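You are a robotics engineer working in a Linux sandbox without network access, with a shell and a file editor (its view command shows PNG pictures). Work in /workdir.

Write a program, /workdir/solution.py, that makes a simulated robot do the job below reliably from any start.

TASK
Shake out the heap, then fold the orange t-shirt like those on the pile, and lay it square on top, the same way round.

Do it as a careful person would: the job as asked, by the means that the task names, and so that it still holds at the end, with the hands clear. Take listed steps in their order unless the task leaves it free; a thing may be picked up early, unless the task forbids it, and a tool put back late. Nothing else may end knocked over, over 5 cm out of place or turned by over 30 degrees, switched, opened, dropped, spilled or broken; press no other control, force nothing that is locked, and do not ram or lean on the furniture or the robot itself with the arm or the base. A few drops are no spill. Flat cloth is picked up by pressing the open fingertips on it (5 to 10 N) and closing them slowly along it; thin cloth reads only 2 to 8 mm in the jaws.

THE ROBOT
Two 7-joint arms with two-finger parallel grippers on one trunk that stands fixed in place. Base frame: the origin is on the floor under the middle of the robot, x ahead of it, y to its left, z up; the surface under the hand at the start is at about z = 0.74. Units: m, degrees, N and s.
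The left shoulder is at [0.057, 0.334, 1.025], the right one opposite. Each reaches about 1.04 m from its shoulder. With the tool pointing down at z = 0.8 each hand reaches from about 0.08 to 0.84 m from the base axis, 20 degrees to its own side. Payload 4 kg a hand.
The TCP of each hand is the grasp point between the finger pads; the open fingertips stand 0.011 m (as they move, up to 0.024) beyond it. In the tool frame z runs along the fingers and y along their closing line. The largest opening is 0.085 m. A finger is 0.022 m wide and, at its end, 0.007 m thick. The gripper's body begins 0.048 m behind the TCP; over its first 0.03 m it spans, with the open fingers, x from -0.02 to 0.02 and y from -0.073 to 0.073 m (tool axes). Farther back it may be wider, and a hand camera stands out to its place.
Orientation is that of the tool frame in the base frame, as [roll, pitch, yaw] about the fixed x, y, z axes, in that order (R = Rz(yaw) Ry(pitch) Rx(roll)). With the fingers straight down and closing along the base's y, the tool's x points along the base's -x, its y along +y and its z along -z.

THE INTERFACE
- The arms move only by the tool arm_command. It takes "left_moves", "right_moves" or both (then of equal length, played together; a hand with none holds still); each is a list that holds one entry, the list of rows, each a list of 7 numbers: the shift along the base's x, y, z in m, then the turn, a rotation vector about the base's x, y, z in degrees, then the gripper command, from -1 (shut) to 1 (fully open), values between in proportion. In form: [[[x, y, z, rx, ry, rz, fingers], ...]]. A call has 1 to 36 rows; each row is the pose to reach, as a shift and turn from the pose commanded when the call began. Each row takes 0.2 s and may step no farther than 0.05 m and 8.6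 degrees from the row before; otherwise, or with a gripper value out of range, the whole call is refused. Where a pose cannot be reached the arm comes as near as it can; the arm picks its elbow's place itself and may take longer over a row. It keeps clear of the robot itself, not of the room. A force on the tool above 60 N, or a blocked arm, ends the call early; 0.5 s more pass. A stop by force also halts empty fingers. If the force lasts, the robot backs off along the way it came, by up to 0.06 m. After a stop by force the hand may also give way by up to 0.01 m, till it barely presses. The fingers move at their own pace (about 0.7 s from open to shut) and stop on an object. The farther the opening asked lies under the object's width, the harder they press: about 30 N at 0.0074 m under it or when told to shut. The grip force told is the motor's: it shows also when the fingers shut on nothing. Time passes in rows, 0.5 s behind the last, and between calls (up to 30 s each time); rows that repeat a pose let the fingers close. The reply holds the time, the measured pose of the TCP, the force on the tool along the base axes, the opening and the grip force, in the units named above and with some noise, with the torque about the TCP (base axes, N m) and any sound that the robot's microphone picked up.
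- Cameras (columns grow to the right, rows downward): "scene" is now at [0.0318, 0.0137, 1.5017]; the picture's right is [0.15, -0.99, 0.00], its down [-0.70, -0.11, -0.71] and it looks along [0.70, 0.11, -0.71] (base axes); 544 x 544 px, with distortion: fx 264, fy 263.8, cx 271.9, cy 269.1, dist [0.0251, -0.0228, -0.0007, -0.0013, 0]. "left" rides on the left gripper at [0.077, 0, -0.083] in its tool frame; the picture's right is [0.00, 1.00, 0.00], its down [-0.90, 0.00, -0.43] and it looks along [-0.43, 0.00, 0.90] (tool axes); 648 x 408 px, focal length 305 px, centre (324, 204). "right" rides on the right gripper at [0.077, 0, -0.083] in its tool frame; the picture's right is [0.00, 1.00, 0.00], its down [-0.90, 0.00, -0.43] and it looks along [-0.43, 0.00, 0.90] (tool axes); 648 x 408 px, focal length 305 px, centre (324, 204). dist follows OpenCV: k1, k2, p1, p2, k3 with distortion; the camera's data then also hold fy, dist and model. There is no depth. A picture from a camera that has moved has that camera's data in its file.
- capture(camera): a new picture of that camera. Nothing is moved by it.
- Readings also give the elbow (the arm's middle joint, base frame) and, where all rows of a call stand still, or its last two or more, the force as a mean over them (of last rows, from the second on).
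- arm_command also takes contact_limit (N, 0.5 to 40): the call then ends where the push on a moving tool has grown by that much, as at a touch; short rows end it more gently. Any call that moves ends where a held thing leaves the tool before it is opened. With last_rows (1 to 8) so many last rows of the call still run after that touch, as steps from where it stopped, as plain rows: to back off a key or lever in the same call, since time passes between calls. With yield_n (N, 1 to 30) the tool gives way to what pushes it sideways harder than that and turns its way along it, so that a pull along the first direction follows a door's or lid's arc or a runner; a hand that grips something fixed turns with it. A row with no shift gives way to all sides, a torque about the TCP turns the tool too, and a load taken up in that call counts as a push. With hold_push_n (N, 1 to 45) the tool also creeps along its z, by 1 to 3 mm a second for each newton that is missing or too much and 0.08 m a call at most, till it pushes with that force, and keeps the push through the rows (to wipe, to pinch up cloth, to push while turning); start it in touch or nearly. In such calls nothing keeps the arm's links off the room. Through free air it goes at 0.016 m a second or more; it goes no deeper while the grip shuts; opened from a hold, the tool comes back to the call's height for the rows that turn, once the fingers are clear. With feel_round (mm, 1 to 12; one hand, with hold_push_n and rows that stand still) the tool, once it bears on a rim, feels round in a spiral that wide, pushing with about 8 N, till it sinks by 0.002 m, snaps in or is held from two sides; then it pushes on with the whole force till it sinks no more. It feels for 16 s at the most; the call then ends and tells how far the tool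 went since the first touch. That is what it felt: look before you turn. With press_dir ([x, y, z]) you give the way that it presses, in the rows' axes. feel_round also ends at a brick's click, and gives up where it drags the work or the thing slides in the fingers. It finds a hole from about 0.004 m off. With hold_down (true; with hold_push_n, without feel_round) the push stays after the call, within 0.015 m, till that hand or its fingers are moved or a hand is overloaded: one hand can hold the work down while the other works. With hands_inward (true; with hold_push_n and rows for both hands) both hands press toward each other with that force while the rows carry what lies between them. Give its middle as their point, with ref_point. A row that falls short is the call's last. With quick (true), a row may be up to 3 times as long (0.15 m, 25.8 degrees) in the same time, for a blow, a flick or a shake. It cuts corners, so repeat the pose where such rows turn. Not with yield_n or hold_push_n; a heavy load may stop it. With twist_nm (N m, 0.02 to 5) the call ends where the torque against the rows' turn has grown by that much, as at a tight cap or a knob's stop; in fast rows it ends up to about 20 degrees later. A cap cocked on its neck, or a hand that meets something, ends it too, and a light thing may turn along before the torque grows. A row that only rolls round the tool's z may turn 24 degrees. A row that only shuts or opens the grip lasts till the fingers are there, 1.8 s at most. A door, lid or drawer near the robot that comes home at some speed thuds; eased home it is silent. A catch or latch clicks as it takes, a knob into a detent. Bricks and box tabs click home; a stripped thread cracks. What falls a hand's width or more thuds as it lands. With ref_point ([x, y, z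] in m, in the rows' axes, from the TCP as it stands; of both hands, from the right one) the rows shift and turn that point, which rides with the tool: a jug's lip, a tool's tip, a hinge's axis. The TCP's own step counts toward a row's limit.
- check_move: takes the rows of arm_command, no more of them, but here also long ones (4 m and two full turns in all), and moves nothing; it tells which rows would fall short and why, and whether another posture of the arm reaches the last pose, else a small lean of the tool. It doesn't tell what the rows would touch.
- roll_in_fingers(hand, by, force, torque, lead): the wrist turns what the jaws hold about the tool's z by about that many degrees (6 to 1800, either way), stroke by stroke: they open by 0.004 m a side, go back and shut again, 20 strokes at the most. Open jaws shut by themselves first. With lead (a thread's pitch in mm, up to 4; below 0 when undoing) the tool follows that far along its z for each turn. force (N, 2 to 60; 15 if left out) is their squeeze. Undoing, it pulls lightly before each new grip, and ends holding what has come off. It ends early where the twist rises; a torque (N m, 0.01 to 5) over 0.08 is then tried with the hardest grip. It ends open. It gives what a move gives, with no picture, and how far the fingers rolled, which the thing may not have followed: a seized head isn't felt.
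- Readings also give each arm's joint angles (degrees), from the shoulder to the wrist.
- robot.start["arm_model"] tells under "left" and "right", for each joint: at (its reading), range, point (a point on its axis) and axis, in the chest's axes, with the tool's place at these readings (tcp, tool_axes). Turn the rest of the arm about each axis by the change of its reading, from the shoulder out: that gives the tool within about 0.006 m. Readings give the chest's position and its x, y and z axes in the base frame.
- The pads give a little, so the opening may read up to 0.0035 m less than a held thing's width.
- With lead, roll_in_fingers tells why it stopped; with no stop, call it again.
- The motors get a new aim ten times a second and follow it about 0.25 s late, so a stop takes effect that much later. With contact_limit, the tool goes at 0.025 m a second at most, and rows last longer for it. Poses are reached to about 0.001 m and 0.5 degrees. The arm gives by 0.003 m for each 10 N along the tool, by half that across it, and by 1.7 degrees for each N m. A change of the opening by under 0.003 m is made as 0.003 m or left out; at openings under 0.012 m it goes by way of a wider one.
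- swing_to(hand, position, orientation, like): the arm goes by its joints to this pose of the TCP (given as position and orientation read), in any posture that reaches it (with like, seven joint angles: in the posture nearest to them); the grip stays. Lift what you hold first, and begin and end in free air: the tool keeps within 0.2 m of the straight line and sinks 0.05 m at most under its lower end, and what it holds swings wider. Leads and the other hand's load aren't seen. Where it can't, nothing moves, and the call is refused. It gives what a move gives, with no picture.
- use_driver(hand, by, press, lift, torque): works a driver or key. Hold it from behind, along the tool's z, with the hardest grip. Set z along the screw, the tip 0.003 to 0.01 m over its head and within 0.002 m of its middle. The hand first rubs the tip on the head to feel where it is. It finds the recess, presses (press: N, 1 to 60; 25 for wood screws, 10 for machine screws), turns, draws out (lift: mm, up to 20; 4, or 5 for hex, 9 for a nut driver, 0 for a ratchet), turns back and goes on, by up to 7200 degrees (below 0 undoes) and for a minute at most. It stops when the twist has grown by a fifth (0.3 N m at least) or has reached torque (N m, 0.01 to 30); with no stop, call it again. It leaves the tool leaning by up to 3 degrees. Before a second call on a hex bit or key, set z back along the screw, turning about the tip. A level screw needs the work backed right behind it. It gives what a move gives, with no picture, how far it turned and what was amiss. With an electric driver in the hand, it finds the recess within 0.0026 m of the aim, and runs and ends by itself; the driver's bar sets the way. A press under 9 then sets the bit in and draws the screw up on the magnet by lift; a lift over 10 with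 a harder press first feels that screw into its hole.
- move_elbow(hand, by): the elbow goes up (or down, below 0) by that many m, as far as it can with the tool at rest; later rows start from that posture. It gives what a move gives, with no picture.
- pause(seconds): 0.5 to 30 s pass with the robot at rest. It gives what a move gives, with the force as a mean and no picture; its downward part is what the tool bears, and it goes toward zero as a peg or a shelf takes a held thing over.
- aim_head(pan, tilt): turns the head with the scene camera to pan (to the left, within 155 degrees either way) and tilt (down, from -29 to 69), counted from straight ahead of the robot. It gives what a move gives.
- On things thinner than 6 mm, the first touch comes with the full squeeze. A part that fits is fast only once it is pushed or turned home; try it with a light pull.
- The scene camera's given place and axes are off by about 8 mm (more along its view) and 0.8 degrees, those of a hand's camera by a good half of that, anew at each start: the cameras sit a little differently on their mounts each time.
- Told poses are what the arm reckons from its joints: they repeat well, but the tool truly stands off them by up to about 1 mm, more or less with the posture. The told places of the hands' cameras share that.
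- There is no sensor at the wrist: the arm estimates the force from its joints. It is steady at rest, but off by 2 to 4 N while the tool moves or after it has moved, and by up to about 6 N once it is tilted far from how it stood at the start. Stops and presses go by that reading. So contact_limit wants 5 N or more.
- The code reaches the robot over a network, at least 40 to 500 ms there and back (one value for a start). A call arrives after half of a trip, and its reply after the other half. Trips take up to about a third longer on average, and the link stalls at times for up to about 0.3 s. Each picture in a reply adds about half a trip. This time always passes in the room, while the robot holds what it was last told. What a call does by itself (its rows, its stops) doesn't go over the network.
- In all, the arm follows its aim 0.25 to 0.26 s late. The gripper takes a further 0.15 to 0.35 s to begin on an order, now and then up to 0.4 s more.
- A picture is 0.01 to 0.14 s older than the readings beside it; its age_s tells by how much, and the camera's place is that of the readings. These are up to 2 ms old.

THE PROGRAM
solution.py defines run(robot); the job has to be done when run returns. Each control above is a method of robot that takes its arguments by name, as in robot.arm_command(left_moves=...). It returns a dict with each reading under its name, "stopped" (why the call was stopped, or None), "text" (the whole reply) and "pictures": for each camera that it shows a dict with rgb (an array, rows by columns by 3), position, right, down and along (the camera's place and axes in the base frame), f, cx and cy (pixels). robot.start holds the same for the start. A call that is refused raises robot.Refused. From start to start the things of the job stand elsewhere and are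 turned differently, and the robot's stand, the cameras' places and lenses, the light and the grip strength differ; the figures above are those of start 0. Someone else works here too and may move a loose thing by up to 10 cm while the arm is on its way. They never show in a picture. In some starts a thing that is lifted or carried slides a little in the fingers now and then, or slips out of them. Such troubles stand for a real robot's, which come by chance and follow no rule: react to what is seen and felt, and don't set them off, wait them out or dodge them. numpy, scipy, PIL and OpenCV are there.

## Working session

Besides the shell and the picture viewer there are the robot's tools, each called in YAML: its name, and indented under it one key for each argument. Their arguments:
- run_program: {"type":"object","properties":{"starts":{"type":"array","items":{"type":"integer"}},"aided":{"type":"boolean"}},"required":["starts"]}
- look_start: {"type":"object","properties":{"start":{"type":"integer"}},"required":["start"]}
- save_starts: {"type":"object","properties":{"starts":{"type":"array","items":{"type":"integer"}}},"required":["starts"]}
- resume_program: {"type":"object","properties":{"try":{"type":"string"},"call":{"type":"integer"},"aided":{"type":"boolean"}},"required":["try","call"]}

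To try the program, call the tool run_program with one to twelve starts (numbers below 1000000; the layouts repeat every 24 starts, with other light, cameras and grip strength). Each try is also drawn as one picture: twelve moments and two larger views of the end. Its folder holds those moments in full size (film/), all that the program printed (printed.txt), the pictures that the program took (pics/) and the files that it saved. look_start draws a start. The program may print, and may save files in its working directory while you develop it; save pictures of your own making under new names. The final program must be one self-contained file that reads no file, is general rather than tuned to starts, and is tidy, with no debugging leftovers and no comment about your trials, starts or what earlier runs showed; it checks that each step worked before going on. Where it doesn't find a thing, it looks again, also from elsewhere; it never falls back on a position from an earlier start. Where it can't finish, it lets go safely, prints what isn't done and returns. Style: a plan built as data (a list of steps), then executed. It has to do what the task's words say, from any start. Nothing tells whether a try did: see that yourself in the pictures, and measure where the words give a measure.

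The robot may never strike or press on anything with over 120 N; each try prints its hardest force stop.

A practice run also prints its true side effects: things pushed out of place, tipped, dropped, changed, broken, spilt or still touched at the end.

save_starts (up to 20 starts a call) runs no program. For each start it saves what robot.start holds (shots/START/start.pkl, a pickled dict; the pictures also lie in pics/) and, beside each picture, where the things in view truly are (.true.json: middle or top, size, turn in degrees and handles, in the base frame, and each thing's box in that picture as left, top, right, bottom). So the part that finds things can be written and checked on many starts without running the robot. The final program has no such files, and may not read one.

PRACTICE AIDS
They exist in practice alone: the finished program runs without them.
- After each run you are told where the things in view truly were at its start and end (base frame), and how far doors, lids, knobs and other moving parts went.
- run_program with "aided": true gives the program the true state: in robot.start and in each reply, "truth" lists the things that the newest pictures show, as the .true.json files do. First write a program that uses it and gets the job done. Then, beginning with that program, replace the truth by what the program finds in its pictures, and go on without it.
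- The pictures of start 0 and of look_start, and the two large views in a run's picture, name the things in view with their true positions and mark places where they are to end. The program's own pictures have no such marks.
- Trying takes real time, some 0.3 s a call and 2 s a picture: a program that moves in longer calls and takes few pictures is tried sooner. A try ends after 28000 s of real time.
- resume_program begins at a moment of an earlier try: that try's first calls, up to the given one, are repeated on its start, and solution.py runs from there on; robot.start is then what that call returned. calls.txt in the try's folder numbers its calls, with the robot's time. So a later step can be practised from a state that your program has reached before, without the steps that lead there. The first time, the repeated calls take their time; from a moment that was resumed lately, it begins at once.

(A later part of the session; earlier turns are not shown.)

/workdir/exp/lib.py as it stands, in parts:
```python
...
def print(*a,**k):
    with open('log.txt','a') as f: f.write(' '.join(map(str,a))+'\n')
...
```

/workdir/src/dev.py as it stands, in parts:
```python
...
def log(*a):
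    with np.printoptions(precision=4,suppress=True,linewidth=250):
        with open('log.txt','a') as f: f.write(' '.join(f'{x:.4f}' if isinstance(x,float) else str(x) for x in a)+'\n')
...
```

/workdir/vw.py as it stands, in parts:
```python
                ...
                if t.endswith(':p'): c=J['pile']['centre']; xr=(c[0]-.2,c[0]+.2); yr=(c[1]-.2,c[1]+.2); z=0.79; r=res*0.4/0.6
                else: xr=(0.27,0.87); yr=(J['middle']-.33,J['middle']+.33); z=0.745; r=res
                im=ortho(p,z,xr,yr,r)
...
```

run_program:
  starts: [0,2,4,5,7,8,13,15,16,21,22,23]
  aided: true

```text
start 0: the program ran to its end; ended at 268 s after 110 calls; force stops 0; side effects: none; picture: runs/016_start0/film.png
truly, at the start (base frame, m): orange t-shirt middle [0.6, 0.022, 0.772], its own corners (two of the hem, then the upper outer ends) [[0.638, -0.027, 0.742], [0.6, 0.039, 0.741], [0.622, 0.132, 0.747], [0.67, 0.05, 0.753]], the middle of its top edge [0.625, 0.141, 0.744], 19% lying open; folded orange t-shirt middle [0.508, 0.322, 0.771], turned -79.0 degrees; folded orange t-shirt middle [0.519, 0.335, 0.75], turned -81.0 degrees
truly, at the end (base frame, m): orange t-shirt middle [0.494, -0.108, 0.748], its own corners (two of the hem, then the upper outer ends) [[0.346, -0.367, 0.747], [0.569, -0.186, 0.742], [0.331, 0.103, 0.75], [0.711, -0.22, 0.748]], the middle of its top edge [0.6, 0.042, 0.747], 58% lying open; folded orange t-shirt middle [0.508, 0.322, 0.771], turned -79.0 degrees; folded orange t-shirt middle [0.519, 0.335, 0.75], turned -81.0 degrees; blue case middle [0.445, -0.615, 0.755], turned -90.0 degrees; green towel middle [0.726, -0.498, 0.758], its own corners [[0.632, -0.483, 0.741], [0.651, -0.561, 0.741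], [0.822, -0.48, 0.741], [0.708, -0.357, 0.744]], 31% lying open; spare battery middle [0.6, -0.671, 0.769], turned -78.0 degrees; smoke stopper middle [0.685, -0.667, 0.763], turned -86.0 degrees; propeller tool middle [0.6, -0.743, 0.765], turned -102.0 degrees; action camera middle [0.685, -0.737, 0.761], turned -94.0 degrees; white basket middle [0.82, 0.32, 0.77], turned -90.0 degrees
truly, parts that move: light switch rocker turns from -7 (shut) to 7 (open) degrees: 7 at the start, 7 to 7 on the way, 7 at the end

start 2: the program ran to its end; ended at 268 s after 112 calls; force stops 0; side effects: club shirt is still touched; picture: runs/016_start2/film.png
truly, at the start (base frame, m): orange t-shirt middle [0.573, -0.111, 0.772], its own corners (two of the hem, then the upper outer ends) [[0.595, -0.169, 0.742], [0.579, -0.094, 0.741], [0.628, -0.013, 0.747], [0.649, -0.105, 0.753]], the middle of its top edge [0.633, -0.005, 0.744], 19% lying open; folded orange t-shirt middle [0.465, 0.232, 0.771], turned -101.0 degrees; folded orange t-shirt middle [0.474, 0.228, 0.75], turned -104.0 degrees; green towel middle [0.676, -0.598, 0.758], its own corners [[0.581, -0.583, 0.741], [0.6, -0.661, 0.741], [0.771, -0.581, 0.741], [0.657, -0.457, 0.744]], 31% lying open
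truly, at the end (base frame, m): orange t-shirt middle [0.411, -0.212, 0.75], its own corners (two of the hem, then the upper outer ends) [[0.267, 0.021, 0.751], [0.454, -0.201, 0.746], [0.262, -0.443, 0.745], [0.631, -0.101, 0.745]], the middle of its top edge [0.516, -0.358, 0.742], 57% lying open; folded orange t-shirt middle [0.465, 0.232, 0.771], turned -101.0 degrees; folded orange t-shirt middle [0.474, 0.228, 0.75], turned -104.0 degrees; green towel middle [0.676, -0.598, 0.758], its own corners [[0.581, -0.583, 0.741], [0.6, -0.661, 0.741], [0.771, -0.581, 0.741], [0.657, -0.457, 0.744]], 31% lying open; spare battery middle [0.55, -0.771, 0.769], turned -78.0 degrees; blue case middle [0.395, -0.715, 0.755], turned -90.0 degrees; smoke stopper middle [0.635, -0.767, 0.763], turned -86.0 degrees
truly, parts that move: light switch rocker turns from -7 (shut) to 7 (open) degrees: 7 at the start, 7 to 7 on the way, 7 at the end

start 4: the program ran to its end; ended at 265 s after 113 calls; force stops 0; side effects: club shirt is still touched; picture: runs/016_start4/film.png
truly, at the start (base frame, m): orange t-shirt middle [0.485, -0.121, 0.772], its own corners (two of the hem, then the upper outer ends) [[0.51, -0.177, 0.742], [0.49, -0.104, 0.741], [0.535, -0.02, 0.747], [0.56, -0.112, 0.753]], the middle of its top edge [0.54, -0.012, 0.744], 19% lying open; folded orange t-shirt middle [0.433, 0.251, 0.771], turned -87.0 degrees; folded orange t-shirt middle [0.443, 0.257, 0.75], turned -90.0 degrees; white basket middle [0.72, 0.22, 0.77], turned -90.0 degrees
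truly, at the end (base frame, m): orange t-shirt middle [0.365, -0.178, 0.748], its own corners (two of the hem, then the upper outer ends) [[0.256, 0.064, 0.743], [0.352, -0.188, 0.747], [0.232, -0.403, 0.747], [0.595, -0.076, 0.744]], the middle of its top edge [0.481, -0.338, 0.742], 64% lying open; folded orange t-shirt middle [0.433, 0.251, 0.771], turned -87.0 degrees; folded orange t-shirt middle [0.443, 0.257, 0.75], turned -90.0 degrees; green towel middle [0.626, -0.598, 0.758], its own corners [[0.532, -0.583, 0.741], [0.551, -0.661, 0.741], [0.722, -0.58, 0.741], [0.608, -0.457, 0.744]], 31% lying open; spare battery middle [0.5, -0.771, 0.769], turned -78.0 degrees; smoke stopper middle [0.585, -0.767, 0.763], turned -86.0 degrees; blue case middle [0.345, -0.715, 0.755], turned -90.0 degrees
truly, parts that move: light switch rocker turns from -7 (shut) to 7 (open) degrees: 7 at the start, 7 to 7 on the way, 7 at the end

start 5: the program ran to its end; ended at 266 s after 114 calls; force stops 0; side effects: club shirt is still touched; picture: runs/016_start5/film.png
truly, at the start (base frame, m): orange t-shirt middle [0.417, 0.017, 0.772], its own corners (two of the hem, then the upper outer ends) [[0.47, -0.015, 0.742], [0.411, 0.033, 0.741], [0.398, 0.127, 0.747], [0.472, 0.068, 0.753]], the middle of its top edge [0.397, 0.137, 0.744], 18% lying open; folded orange t-shirt middle [0.413, 0.347, 0.771], turned -90.0 degrees; folded orange t-shirt middle [0.422, 0.35, 0.75], turned -92.0 degrees; white basket middle [0.72, 0.32, 0.77], turned -90.0 degrees; green towel middle [0.626, -0.498, 0.758], its own corners [[0.532, -0.483, 0.741], [0.551, -0.561, 0.741], [0.722, -0.48, 0.741], [0.608, -0.357, 0.744]], 31% lying open; light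 switch rocker middle [0.885, 0.35, 1.193], turned to 7.0 degrees (shut -7.0, open 7.0)
truly, at the end (base frame, m): orange t-shirt middle [0.334, -0.083, 0.75], its own corners (two of the hem, then the upper outer ends) [[0.333, 0.155, 0.742], [0.414, 0.153, 0.758], [0.458, -0.222, 0.748], [0.424, -0.191, 0.741]], the middle of its top edge [0.245, -0.277, 0.752], 42% lying open; folded orange t-shirt middle [0.413, 0.347, 0.771], turned -90.0 degrees; folded orange t-shirt middle [0.422, 0.35, 0.75], turned -92.0 degrees; green towel middle [0.626, -0.498, 0.758], its own corners [[0.532, -0.483, 0.741], [0.551, -0.561, 0.741], [0.722, -0.48, 0.741], [0.608, -0.357, 0.744]], 31% lying open; spare battery middle [0.5, -0.671, 0.769], turned -78.0 degrees; smoke stopper middle [0.585, -0.667, 0.763], turned -86.0 degrees; white basket middle [0.72, 0.32, 0.77], turned -90.0 degrees; blue case middle [0.345, -0.615, 0.755], turned -90.0 degrees; propeller tool middle [0.5, -0.743, 0.765], turned -102.0 degrees; action camera middle [0.585, -0.737, 0.761], turned -94.0 degrees
truly, parts that move: light switch rocker turns from -7 (shut) to 7 (open) degrees: 7 at the start, 7 to 7 on the way, 7 at the end

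start 7: the program ran to its end; ended at 292 s after 129 calls; force stops 0; side effects: none; picture: runs/016_start7/film.png
truly, at the start (base frame, m): orange t-shirt middle [0.628, -0.154, 0.772], its own corners (two of the hem, then the upper outer ends) [[0.654, -0.211, 0.742], [0.633, -0.138, 0.741], [0.677, -0.053, 0.747], [0.703, -0.144, 0.753]], the middle of its top edge [0.681, -0.045, 0.744], 19% lying open; folded orange t-shirt middle [0.48, 0.192, 0.771], turned -93.0 degrees; folded orange t-shirt middle [0.489, 0.192, 0.75], turned -96.0 degrees; white basket middle [0.82, 0.17, 0.77], turned -90.0 degrees
truly, at the end (base frame, m): orange t-shirt middle [0.475, -0.252, 0.75], its own corners (two of the hem, then the upper outer ends) [[0.548, -0.176, 0.742], [0.325, -0.024, 0.745], [0.683, -0.135, 0.744], [0.321, -0.473, 0.747]], the middle of its top edge [0.586, -0.397, 0.742], 60% lying open; folded orange t-shirt middle [0.48, 0.192, 0.771], turned -93.0 degrees; folded orange t-shirt middle [0.489, 0.192, 0.75], turned -96.0 degrees; green towel middle [0.726, -0.648, 0.758], its own corners [[0.632, -0.633, 0.741], [0.651, -0.711, 0.741], [0.822, -0.63, 0.741], [0.708, -0.507, 0.744]], 31% lying open
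truly, parts that move: light switch rocker turns from -7 (shut) to 7 (open) degrees: 7 at the start, 7 to 7 on the way, 7 at the end

start 8: the program ran to its end; ended at 285 s after 125 calls; force stops 0; side effects: none; picture: runs/016_start8/film.png
truly, at the start (base frame, m): orange t-shirt middle [0.513, 0.078, 0.772], its own corners (two of the hem, then the upper outer ends) [[0.539, 0.022, 0.742], [0.518, 0.094, 0.741], [0.561, 0.179, 0.747], [0.588, 0.088, 0.753]], the middle of its top edge [0.565, 0.188, 0.744], 19% lying open; folded orange t-shirt middle [0.523, 0.379, 0.771], turned -76.0 degrees; folded orange t-shirt middle [0.534, 0.392, 0.75], turned -78.0 degrees
truly, at the end (base frame, m): orange t-shirt middle [0.473, -0.084, 0.751], its own corners (two of the hem, then the upper outer ends) [[0.582, -0.019, 0.745], [0.294, 0.078, 0.748], [0.662, 0.04, 0.743], [0.344, -0.227, 0.76]], the middle of its top edge [0.57, -0.216, 0.742], 48% lying open; folded orange t-shirt middle [0.523, 0.379, 0.771], turned -76.0 degrees; folded orange t-shirt middle [0.534, 0.392, 0.75], turned -78.0 degrees; blue case middle [0.445, -0.565, 0.755], turned -90.0 degrees; spare battery middle [0.6, -0.621, 0.769], turned -78.0 degrees; green towel middle [0.726, -0.448, 0.758], its own corners [[0.632, -0.433, 0.741], [0.651, -0.511, 0.741], [0.822, -0.43, 0.741], [0.708, -0.307, 0.744]], 31% lying open; smoke stopper middle [0.685, -0.617, 0.763], turned -86.0 degrees; propeller tool middle [0.6, -0.693, 0.765], turned -102.0 degrees; action camera middle [0.685, -0.687, 0.761], turned -94.0 degrees; white basket middle [0.82, 0.37, 0.77], turned -90.0 degrees
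truly, parts that move: light switch rocker turns from -7 (shut) to 7 (open) degrees: 7 at the start, 7 to 7 on the way, 7 at the end

start 13: the program ran to its end; ended at 287 s after 126 calls; force stops 0; side effects: none; picture: runs/016_start13/film.png
truly, at the start (base frame, m): orange t-shirt middle [0.571, -0.15, 0.772], its own corners (two of the hem, then the upper outer ends) [[0.617, -0.191, 0.742], [0.569, -0.132, 0.741], [0.575, -0.037, 0.747], [0.635, -0.11, 0.753]], the middle of its top edge [0.576, -0.028, 0.744], 19% lying open; folded orange t-shirt middle [0.514, 0.192, 0.771], turned -96.0 degrees; folded orange t-shirt middle [0.523, 0.19, 0.75], turned -99.0 degrees
truly, at the end (base frame, m): orange t-shirt middle [0.51, -0.243, 0.747], its own corners (two of the hem, then the upper outer ends) [[0.588, -0.014, 0.742], [0.342, -0.069, 0.75], [0.336, -0.454, 0.757], [0.741, -0.208, 0.748]], the middle of its top edge [0.582, -0.428, 0.742], 79% lying open; folded orange t-shirt middle [0.514, 0.192, 0.771], turned -96.0 degrees; folded orange t-shirt middle [0.523, 0.19, 0.75], turned -99.0 degrees; green towel middle [0.776, -0.648, 0.758], its own corners [[0.682, -0.633, 0.741], [0.701, -0.711, 0.741], [0.872, -0.63, 0.741], [0.758, -0.507, 0.744]], 31% lying open; blue case middle [0.495, -0.765, 0.755], turned -90.0 degrees
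truly, parts that move: light switch rocker turns from -7 (shut) to 7 (open) degrees: 7 at the start, 7 to 7 on the way, 7 at the end

start 15: the program ran to its end; ended at 272 s after 103 calls; force stops 0; side effects: none; picture: runs/016_start15/film.png
truly, at the start (base frame, m): orange t-shirt middle [0.513, -0.071, 0.772], its own corners (two of the hem, then the upper outer ends) [[0.532, -0.13, 0.742], [0.52, -0.055, 0.741], [0.574, 0.024, 0.747], [0.589, -0.07, 0.753]], the middle of its top edge [0.579, 0.032, 0.744], 19% lying open; folded orange t-shirt middle [0.432, 0.255, 0.771], turned -78.0 degrees; folded orange t-shirt middle [0.443, 0.268, 0.75], turned -81.0 degrees; white basket middle [0.72, 0.27, 0.77], turned -90.0 degrees
truly, at the end (base frame, m): orange t-shirt middle [0.332, -0.183, 0.748], its own corners (two of the hem, then the upper outer ends) [[0.288, -0.011, 0.742], [0.416, 0.039, 0.746], [0.44, -0.345, 0.748], [0.487, -0.262, 0.741]], the middle of its top edge [0.242, -0.394, 0.742], 47% lying open; green towel middle [0.626, -0.548, 0.758], its own corners [[0.532, -0.533, 0.741], [0.551, -0.611, 0.741], [0.722, -0.53, 0.741], [0.608, -0.407, 0.744]], 31% lying open; folded orange t-shirt middle [0.432, 0.255, 0.771], turned -78.0 degrees; folded orange t-shirt middle [0.443, 0.268, 0.75], turned -81.0 degrees; spare battery middle [0.5, -0.721, 0.769], turned -78.0 degrees; smoke stopper middle [0.585, -0.717, 0.763], turned -86.0 degrees; white basket middle [0.72, 0.27, 0.77], turned -90.0 degrees; blue case middle [0.345, -0.665, 0.755], turned -90.0 degrees; propeller tool middle [0.5, -0.793, 0.765], turned -102.0 degrees; action camera middle [0.585, -0.787, 0.761], turned -94.0 degrees; light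 switch rocker middle [0.885, 0.3, 1.193], turned to 7.0 degrees (shut -7.0, open 7.0)
truly, parts that move: light switch rocker turns from -7 (shut) to 7 (open) degrees: 7 at the start, 7 to 7 on the way, 7 at the end

start 16: the program ran to its end; ended at 271 s after 116 calls; force stops 0; side effects: none; picture: runs/016_start16/film.png
truly, at the start (base frame, m): orange t-shirt middle [0.546, -0.152, 0.772], its own corners (two of the hem, then the upper outer ends) [[0.578, -0.204, 0.742], [0.549, -0.135, 0.741], [0.581, -0.045, 0.747], [0.619, -0.132, 0.753]], the middle of its top edge [0.585, -0.036, 0.744], 19% lying open; folded orange t-shirt middle [0.48, 0.157, 0.771], turned -86.0 degrees; folded orange t-shirt middle [0.491, 0.164, 0.75], turned -89.0 degrees; white basket middle [0.77, 0.17, 0.77], turned -90.0 degrees
truly, at the end (base frame, m): orange t-shirt middle [0.338, -0.286, 0.761], its own corners (two of the hem, then the upper outer ends) [[0.234, -0.113, 0.739], [0.336, -0.069, 0.742], [0.391, -0.408, 0.749], [0.368, -0.408, 0.751]], the middle of its top edge [0.33, -0.439, 0.742], 30% lying open; green towel middle [0.676, -0.648, 0.758], its own corners [[0.582, -0.633, 0.741], [0.601, -0.711, 0.741], [0.772, -0.63, 0.741], [0.658, -0.507, 0.744]], 31% lying open; folded orange t-shirt middle [0.48, 0.157, 0.771], turned -86.0 degrees; folded orange t-shirt middle [0.491, 0.164, 0.75], turned -89.0 degrees
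truly, parts that move: light switch rocker turns from -7 (shut) to 7 (open) degrees: 7 at the start, 7 to 7 on the way, 7 at the end

start 21: the program ran to its end; ended at 293 s after 130 calls; force stops 0; side effects: none; picture: runs/016_start21/film.png
truly, at the start (base frame, m): orange t-shirt middle [0.614, -0.018, 0.772], its own corners (two of the hem, then the upper outer ends) [[0.662, -0.056, 0.742], [0.61, -0.001, 0.741], [0.609, 0.094, 0.747], [0.675, 0.026, 0.753]], the middle of its top edge [0.609, 0.104, 0.744], 19% lying open; folded orange t-shirt middle [0.566, 0.328, 0.771], turned -84.0 degrees; folded orange t-shirt middle [0.578, 0.337, 0.75], turned -86.0 degrees
truly, at the end (base frame, m): orange t-shirt middle [0.436, -0.112, 0.749], its own corners (two of the hem, then the upper outer ends) [[0.388, 0.095, 0.741], [0.556, 0.055, 0.742], [0.504, -0.316, 0.741], [0.615, -0.115, 0.741]], the middle of its top edge [0.409, -0.303, 0.742], 50% lying open; folded orange t-shirt middle [0.566, 0.328, 0.771], turned -84.0 degrees; folded orange t-shirt middle [0.578, 0.337, 0.75], turned -86.0 degrees; blue case middle [0.495, -0.615, 0.755], turned -90.0 degrees; spare battery middle [0.65, -0.671, 0.769], turned -78.0 degrees; green towel middle [0.776, -0.498, 0.758], its own corners [[0.681, -0.483, 0.741], [0.7, -0.561, 0.741], [0.871, -0.481, 0.741], [0.757, -0.357, 0.744]], 31% lying open; smoke stopper middle [0.735, -0.667, 0.763], turned -86.0 degrees; propeller tool middle [0.65, -0.743, 0.765], turned -102.0 degrees
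truly, parts that move: light switch rocker turns from -7 (shut) to 7 (open) degrees: 7 at the start, 7 to 7 on the way, 7 at the end

start 22: the program ran to its end; ended at 260 s after 109 calls; force stops 0; side effects: none; picture: runs/016_start22/film.png
truly, at the start (base frame, m): orange t-shirt middle [0.613, -0.07, 0.772], its own corners (two of the hem, then the upper outer ends) [[0.667, -0.1, 0.742], [0.607, -0.054, 0.741], [0.591, 0.04, 0.747], [0.667, -0.017, 0.753]], the middle of its top edge [0.589, 0.049, 0.744], 19% lying open; folded orange t-shirt middle [0.546, 0.26, 0.771], turned -93.0 degrees; folded orange t-shirt middle [0.555, 0.261, 0.75], turned -96.0 degrees
truly, at the end (base frame, m): orange t-shirt middle [0.501, -0.206, 0.747], its own corners (two of the hem, then the upper outer ends) [[0.556, 0.014, 0.745], [0.346, -0.008, 0.727], [0.352, -0.346, 0.745], [0.773, -0.236, 0.751]], the middle of its top edge [0.55, -0.401, 0.742], 75% lying open; folded orange t-shirt middle [0.546, 0.26, 0.771], turned -93.0 degrees; folded orange t-shirt middle [0.555, 0.261, 0.75], turned -96.0 degrees; blue case middle [0.495, -0.665, 0.755], turned -90.0 degrees; green towel middle [0.776, -0.548, 0.758], its own corners [[0.681, -0.533, 0.741], [0.7, -0.611, 0.741], [0.871, -0.531, 0.741], [0.757, -0.407, 0.744]], 31% lying open; spare battery middle [0.65, -0.721, 0.769], turned -78.0 degrees; smoke stopper middle [0.735, -0.717, 0.763], turned -86.0 degrees
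truly, parts that move: light switch rocker turns from -7 (shut) to 7 (open) degrees: 7 at the start, 7 to 7 on the way, 7 at the end

start 23: the program ran to its end; ended at 301 s after 113 calls; force stops 0; side effects: none; picture: runs/016_start23/film.png
truly, at the start (base frame, m): orange t-shirt middle [0.463, -0.119, 0.772], its own corners (two of the hem, then the upper outer ends) [[0.494, -0.172, 0.742], [0.466, -0.102, 0.741], [0.5, -0.013, 0.747], [0.536, -0.101, 0.753]], the middle of its top edge [0.503, -0.004, 0.744], 19% lying open; folded orange t-shirt middle [0.396, 0.22, 0.771], turned -97.0 degrees; folded orange t-shirt middle [0.406, 0.217, 0.75], turned -100.0 degrees; white basket middle [0.72, 0.22, 0.77], turned -90.0 degrees; light switch rocker middle [0.886, 0.25, 1.193], turned to 7.0 degrees (shut -7.0, open 7.0)
truly, at the end (base frame, m): orange t-shirt middle [0.353, -0.268, 0.755], its own corners (two of the hem, then the upper outer ends) [[0.431, -0.085, 0.742], [0.374, -0.049, 0.743], [0.39, -0.349, 0.741], [0.447, -0.402, 0.741]], the middle of its top edge [0.261, -0.372, 0.755], 43% lying open; green towel middle [0.626, -0.598, 0.758], its own corners [[0.531, -0.583, 0.741], [0.55, -0.661, 0.741], [0.721, -0.581, 0.741], [0.607, -0.457, 0.744]], 31% lying open; folded orange t-shirt middle [0.396, 0.22, 0.771], turned -97.0 degrees; folded orange t-shirt middle [0.406, 0.217, 0.75], turned -100.0 degrees; spare battery middle [0.5, -0.771, 0.769], turned -78.0 degrees; white basket middle [0.72, 0.22, 0.77], turned -90.0 degrees; smoke stopper middle [0.585, -0.767, 0.763], turned -86.0 degrees; blue case middle [0.345, -0.715, 0.755], turned -90.0 degrees
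truly, parts that move: light switch rocker turns from -7 (shut) to 7 (open) degrees: 7 at the start, 7 to 7 on the way, 7 at the end
```

```bash
cd /workdir; cat > lg.py <<'P'
import sys,glob,re
for d in sorted(glob.glob('/workdir/runs/'+sys.argv[1]),key=lambda d:int(re.search(r'start(\d+)',d).group(1))):
    out=[]
    for l in open(d+'/log.txt'):
        l=l.rstrip(); m=re.match(r'\[ *\d+s clk ([\d.]+)\] (.*?) l:',l)
        if m:
            t=m.group(2)
            if t.startswith('=='): out.append(f"{t.split()[2]}@{float(m.group(1)):.0f}{t.split()[1]}")
            elif t.startswith('SETBACK'): out.append('!!'+t[8:70])
            elif t.startswith('stretch'): out.append('s'+t[8:]+('*' if 'stopped' in l else ''))
            elif t.startswith('end'): out.append(f'END@{m.group(1)}')
        elif l.startswith('layout'): w=l.split(); out.append(f"[{float(w[1]):.0f}° a{float(w[2]):.3f}{'' if w[3]=='None' else ' P'}]")
        elif l.startswith('tips'): out.append(('hem' if l.split()[1]=='0' else 'side')+l.split()[-1][1:4])
        elif l.startswith(('   seam','   length')): out.append(re.sub(r'\s+',' ',l.strip()))
        elif l.startswith(('OUT','Trace')) or 'Error' in l: out.append(l)
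    print(d.split('/')[-1],' '.join(out[2:]))
P
python lg.py '016_*'; python vw.py '016_start0,016_start2,016_start4,016_start5,016_start7,016_start8' laid,fold1 8 0.0028
```

```text
016_start0 shake_out@70#31 s0.450 open_out@119#49 [-48° a0.084] hem.40 [36° a0.084] hem.44 [-90° a0.081] hem.19 !!#72 the shirt is still tangled pick_up@182#75 shake_out@192#80 s0.450 open_out@239#98 [36° a0.103] hem.46 [36° a0.102] hem.45 OUT OF TIME
016_start2 shake_out@70#31 s0.449 open_out@121#49 [-48° a0.086] hem.09 !!#50 the shirt is still tangled pick_up@126#53 shake_out@136#58 s0.449 open_out@187#76 [-102° a0.094] hem.21 !!#77 the shirt is still tangled pick_up@193#80 shake_out@203#85 s0.449 open_out@253#103 [-54° a0.102 P] hem.04 !!#104 the shirt is still tangled pick_up@259#107 shake_out@268#112 OUT OF TIME
016_start4 shake_out@68#31 s0.449 open_out@118#49 [-78° a0.090] hem.09 !!#50 the shirt is still tangled pick_up@123#53 shake_out@134#58 s0.449 open_out@182#76 [-54° a0.109 P] hem.04 !!#77 the shirt is still tangled pick_up@187#80 shake_out@196#85 s0.450 open_out@251#104 [-54° a0.113 P] hem.04 !!#105 the shirt is still tangled pick_up@256#108 shake_out@265#113 OUT OF TIME
016_start5 shake_out@67#31 s0.450 open_out@118#49 [-78° a0.092] hem.10 !!#50 the shirt is still tangled pick_up@122#53 shake_out@131#58 s0.432* open_out@186#77 [-84° a0.092] hem.17 !!#78 the shirt is still tangled pick_up@190#81 shake_out@198#86 s0.418* open_out@254#105 [-102° a0.083] hem.17 !!#106 the shirt is still tangled pick_up@259#109 shake_out@266#114 OUT OF TIME
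016_start7 shake_out@61#30 s0.449 open_out@109#48 [-48° a0.084] hem.04 !!#49 the shirt is still tangled pick_up@113#52 shake_out@122#57 s0.448 open_out@168#75 [-96° a0.094] hem.20 !!#76 the shirt is still tangled pick_up@173#79 shake_out@182#84 s0.433* open_out@232#102 [-78° a0.119] hem.19 !!#103 the shirt is still tangled pick_up@237#106 shake_out@246#111 s0.452 open_out@292#129 OUT OF TIME
016_start8 shake_out@64#31 s0.450 open_out@112#49 [-54° a0.085] hem.01 !!#50 the shirt is still tangled pick_up@116#53 shake_out@123#58 s0.265* open_out@169#76 [-162° a0.067] hem.29 s0.319 [-36° a0.085] hem.33 s0.319 [-42° a0.087] hem.33 s0.319 [-30° a0.084] hem.33 s0.319 [-30° a0.088] hem.33 OUT OF TIME
016_start13 shake_out@59#30 s0.450 open_out@108#48 [-78° a0.081] hem.18 !!#49 the shirt is still tangled pick_up@112#52 shake_out@120#57 s0.340* open_out@166#75 [-90° a0.082] hem.16 !!#76 the shirt is still tangled pick_up@170#79 shake_out@180#84 s0.451 open_out@227#102 [-42° a0.103] hem.44 [-36° a0.107] side.37 s0.389 [-78° a0.143 P] seam 0.0115 neck 0.1040 side.24 OUT OF TIME
016_start15 shake_out@76#31 s0.450 open_out@131#49 [-78° a0.083] hem.08 !!#50 the shirt is still tangled pick_up@136#53 shake_out@147#58 s0.434* open_out@200#76 [-90° a0.090] hem.18 !!#77 the shirt is still tangled pick_up@205#80 shake_out@216#85 s0.430* open_out@271#103 OUT OF TIME
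016_start16 shake_out@67#31 s0.449 open_out@116#49 [-54° a0.083] hem.01 !!#50 the shirt is still tangled pick_up@120#53 shake_out@128#58 s0.447 open_out@175#76 [-96° a0.095] hem.19 !!#77 the shirt is still tangled pick_up@179#80 shake_out@189#85 s0.255* open_out@236#103 [-24° a0.045] hem.29 s0.319 [12° a0.055] hem.37 OUT OF TIME
016_start21 shake_out@63#31 s0.450 open_out@112#49 [-48° a0.084] hem.06 !!#50 the shirt is still tangled pick_up@115#53 shake_out@123#58 s0.410* open_out@172#76 [-48° a0.060] hem.03 !!#77 the shirt is still tangled pick_up@176#80 shake_out@183#85 s0.408* open_out@233#103 [-96° a0.099] hem.20 !!#104 the shirt is still tangled pick_up@236#107 shake_out@244#112 s0.426* open_out@293#130 OUT OF TIME
016_start22 shake_out@62#31 s0.451 open_out@110#49 [-48° a0.084] hem.37 [18° a0.082] hem.44 [-90° a0.086] hem.22 s0.212* [0° a0.108] side.44 [-96° a0.111] side.30 s0.388 !!#106 the shirt did not come to lie flat pick_up@260#109 OUT OF TIME
016_start23 shake_out@69#30 s0.450 open_out@122#48 [-102° a0.098] hem.22 s0.216* [6° a0.125 P] seam 0.0009 neck None side.39 s0.391 [-66° a0.137] side.32 s0.390 [-72° a0.139] side.18 !!#87 the shirt is still tangled pick_up@239#90 shake_out@250#95 s0.452 open_out@301#113 OUT OF TIME
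```

View /workdir/view/a.png

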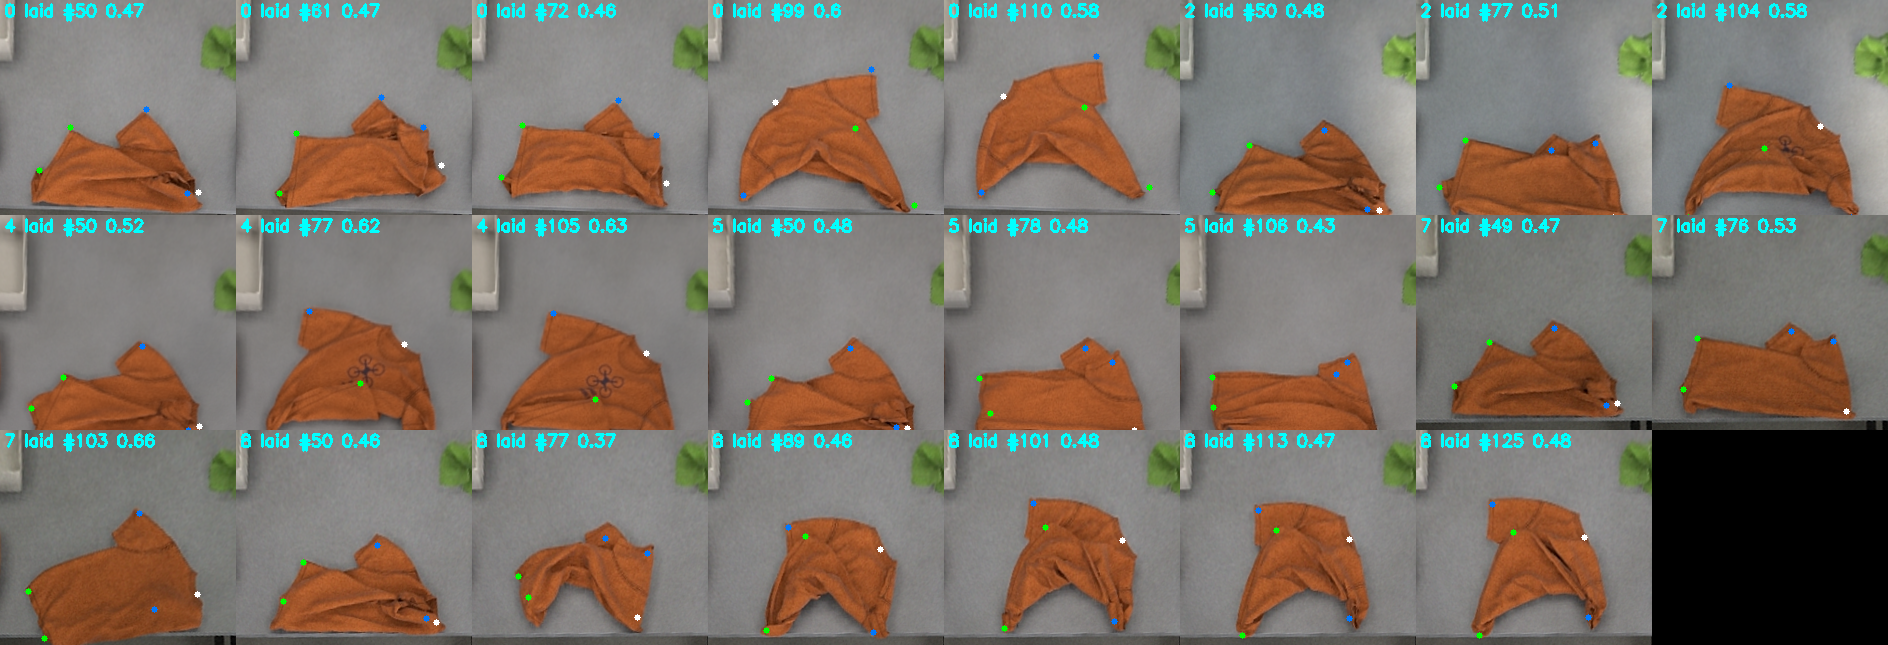

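```bash
cd /workdir; sed -i 's/xr=(0.27,0.87)/xr=(J["near"]-0.06,J["near"]+0.54)/' vw.py; python vw.py '016_start13,016_start15,016_start16,016_start21,016_start22,016_start23' laid,fold1 8 0.0028; cp view/a.png view/b.png;  python vw.py '016_start0,016_start2,016_start4,016_start5,016_start7,016_start8,014_start0,014_start2,014_start4,014_start15,014_start16' trail 8 0.0028
```

```text
(no output)
```

View /workdir/view/b.png

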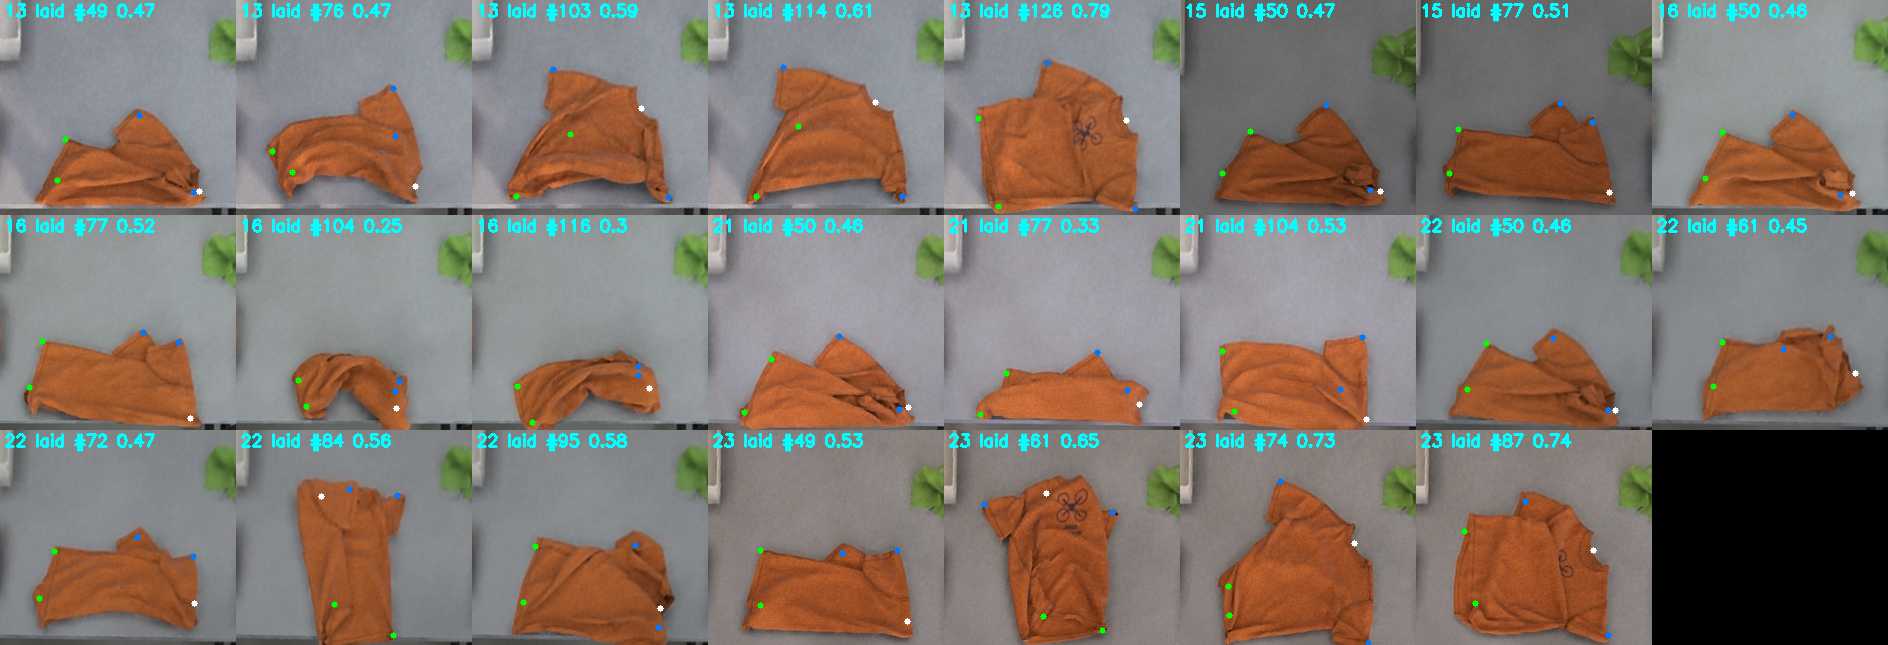

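View /workdir/view/a.png

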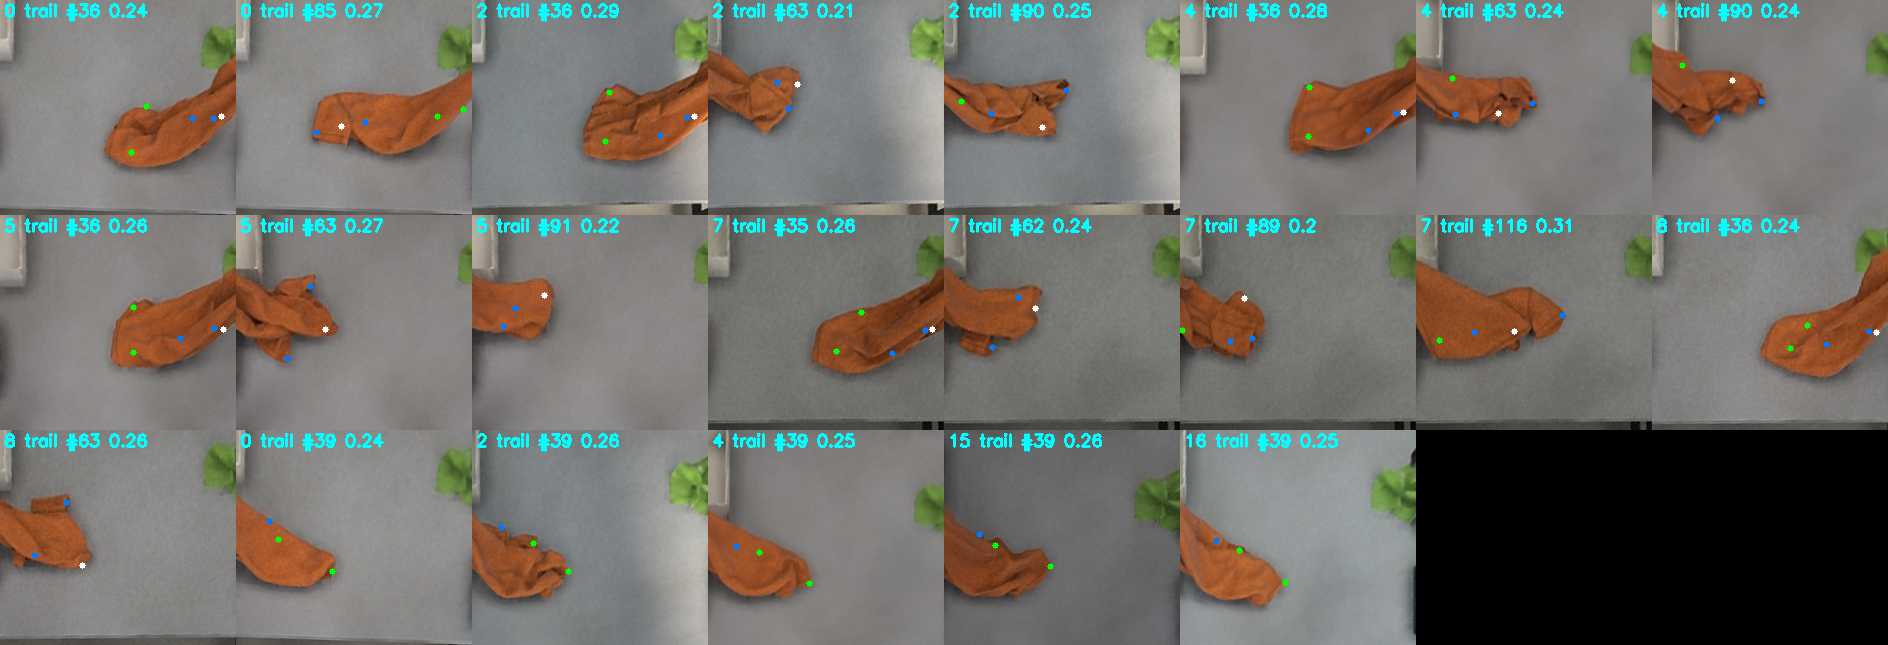

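```bash
cd /workdir; python vw.py '014_*' laid 11 0.0037; cp view/a.png view/b.png; python vw.py '011_*' laid 11 0.0037; for d in runs/014_*; do echo -n "${d#runs/014_}: "; grep "^span" $d/log.txt | awk '{printf "%s %.2f, ",$2,$3}'; echo; done
```

```text
start0: slant 0.47, hem 0.30, side 0.41, side 0.26, 
start12: slant 0.47, diagonal 0.47, side 0.38, 
start14: slant 0.47, diagonal 0.45, 
start15: slant 0.47, hem 0.32, side 0.41, side 0.35, side 0.39, 
start16: slant 0.47, hem 0.33, side 0.41, side 0.27, 
start18: slant 0.44, diagonal 0.47, side 0.39, hem 0.47, side 0.33, side 0.30, side 0.45, side 0.34, side 0.44, side 0.33, 
start2: slant 0.47, hem 0.33, side 0.41, side 0.24, 
start20: slant 0.41, hem 0.45, side 0.33, side 0.26, side 0.30, side 0.21, side 0.29, side 0.26, side 0.31, 
start21: slant 0.45, slant 0.47, side 0.44, side 0.23, 
start22: slant 0.42, hem 0.45, side 0.44, side 0.32, side 0.36, side 0.26, side 0.32, side 0.28, side 0.30, 
start23: slant 0.47, hem 0.31, side 0.41, side 0.38, side 0.40, side 0.40, side 0.40, 
start4: slant 0.47, hem 0.31, side 0.41, side 0.28, 
```

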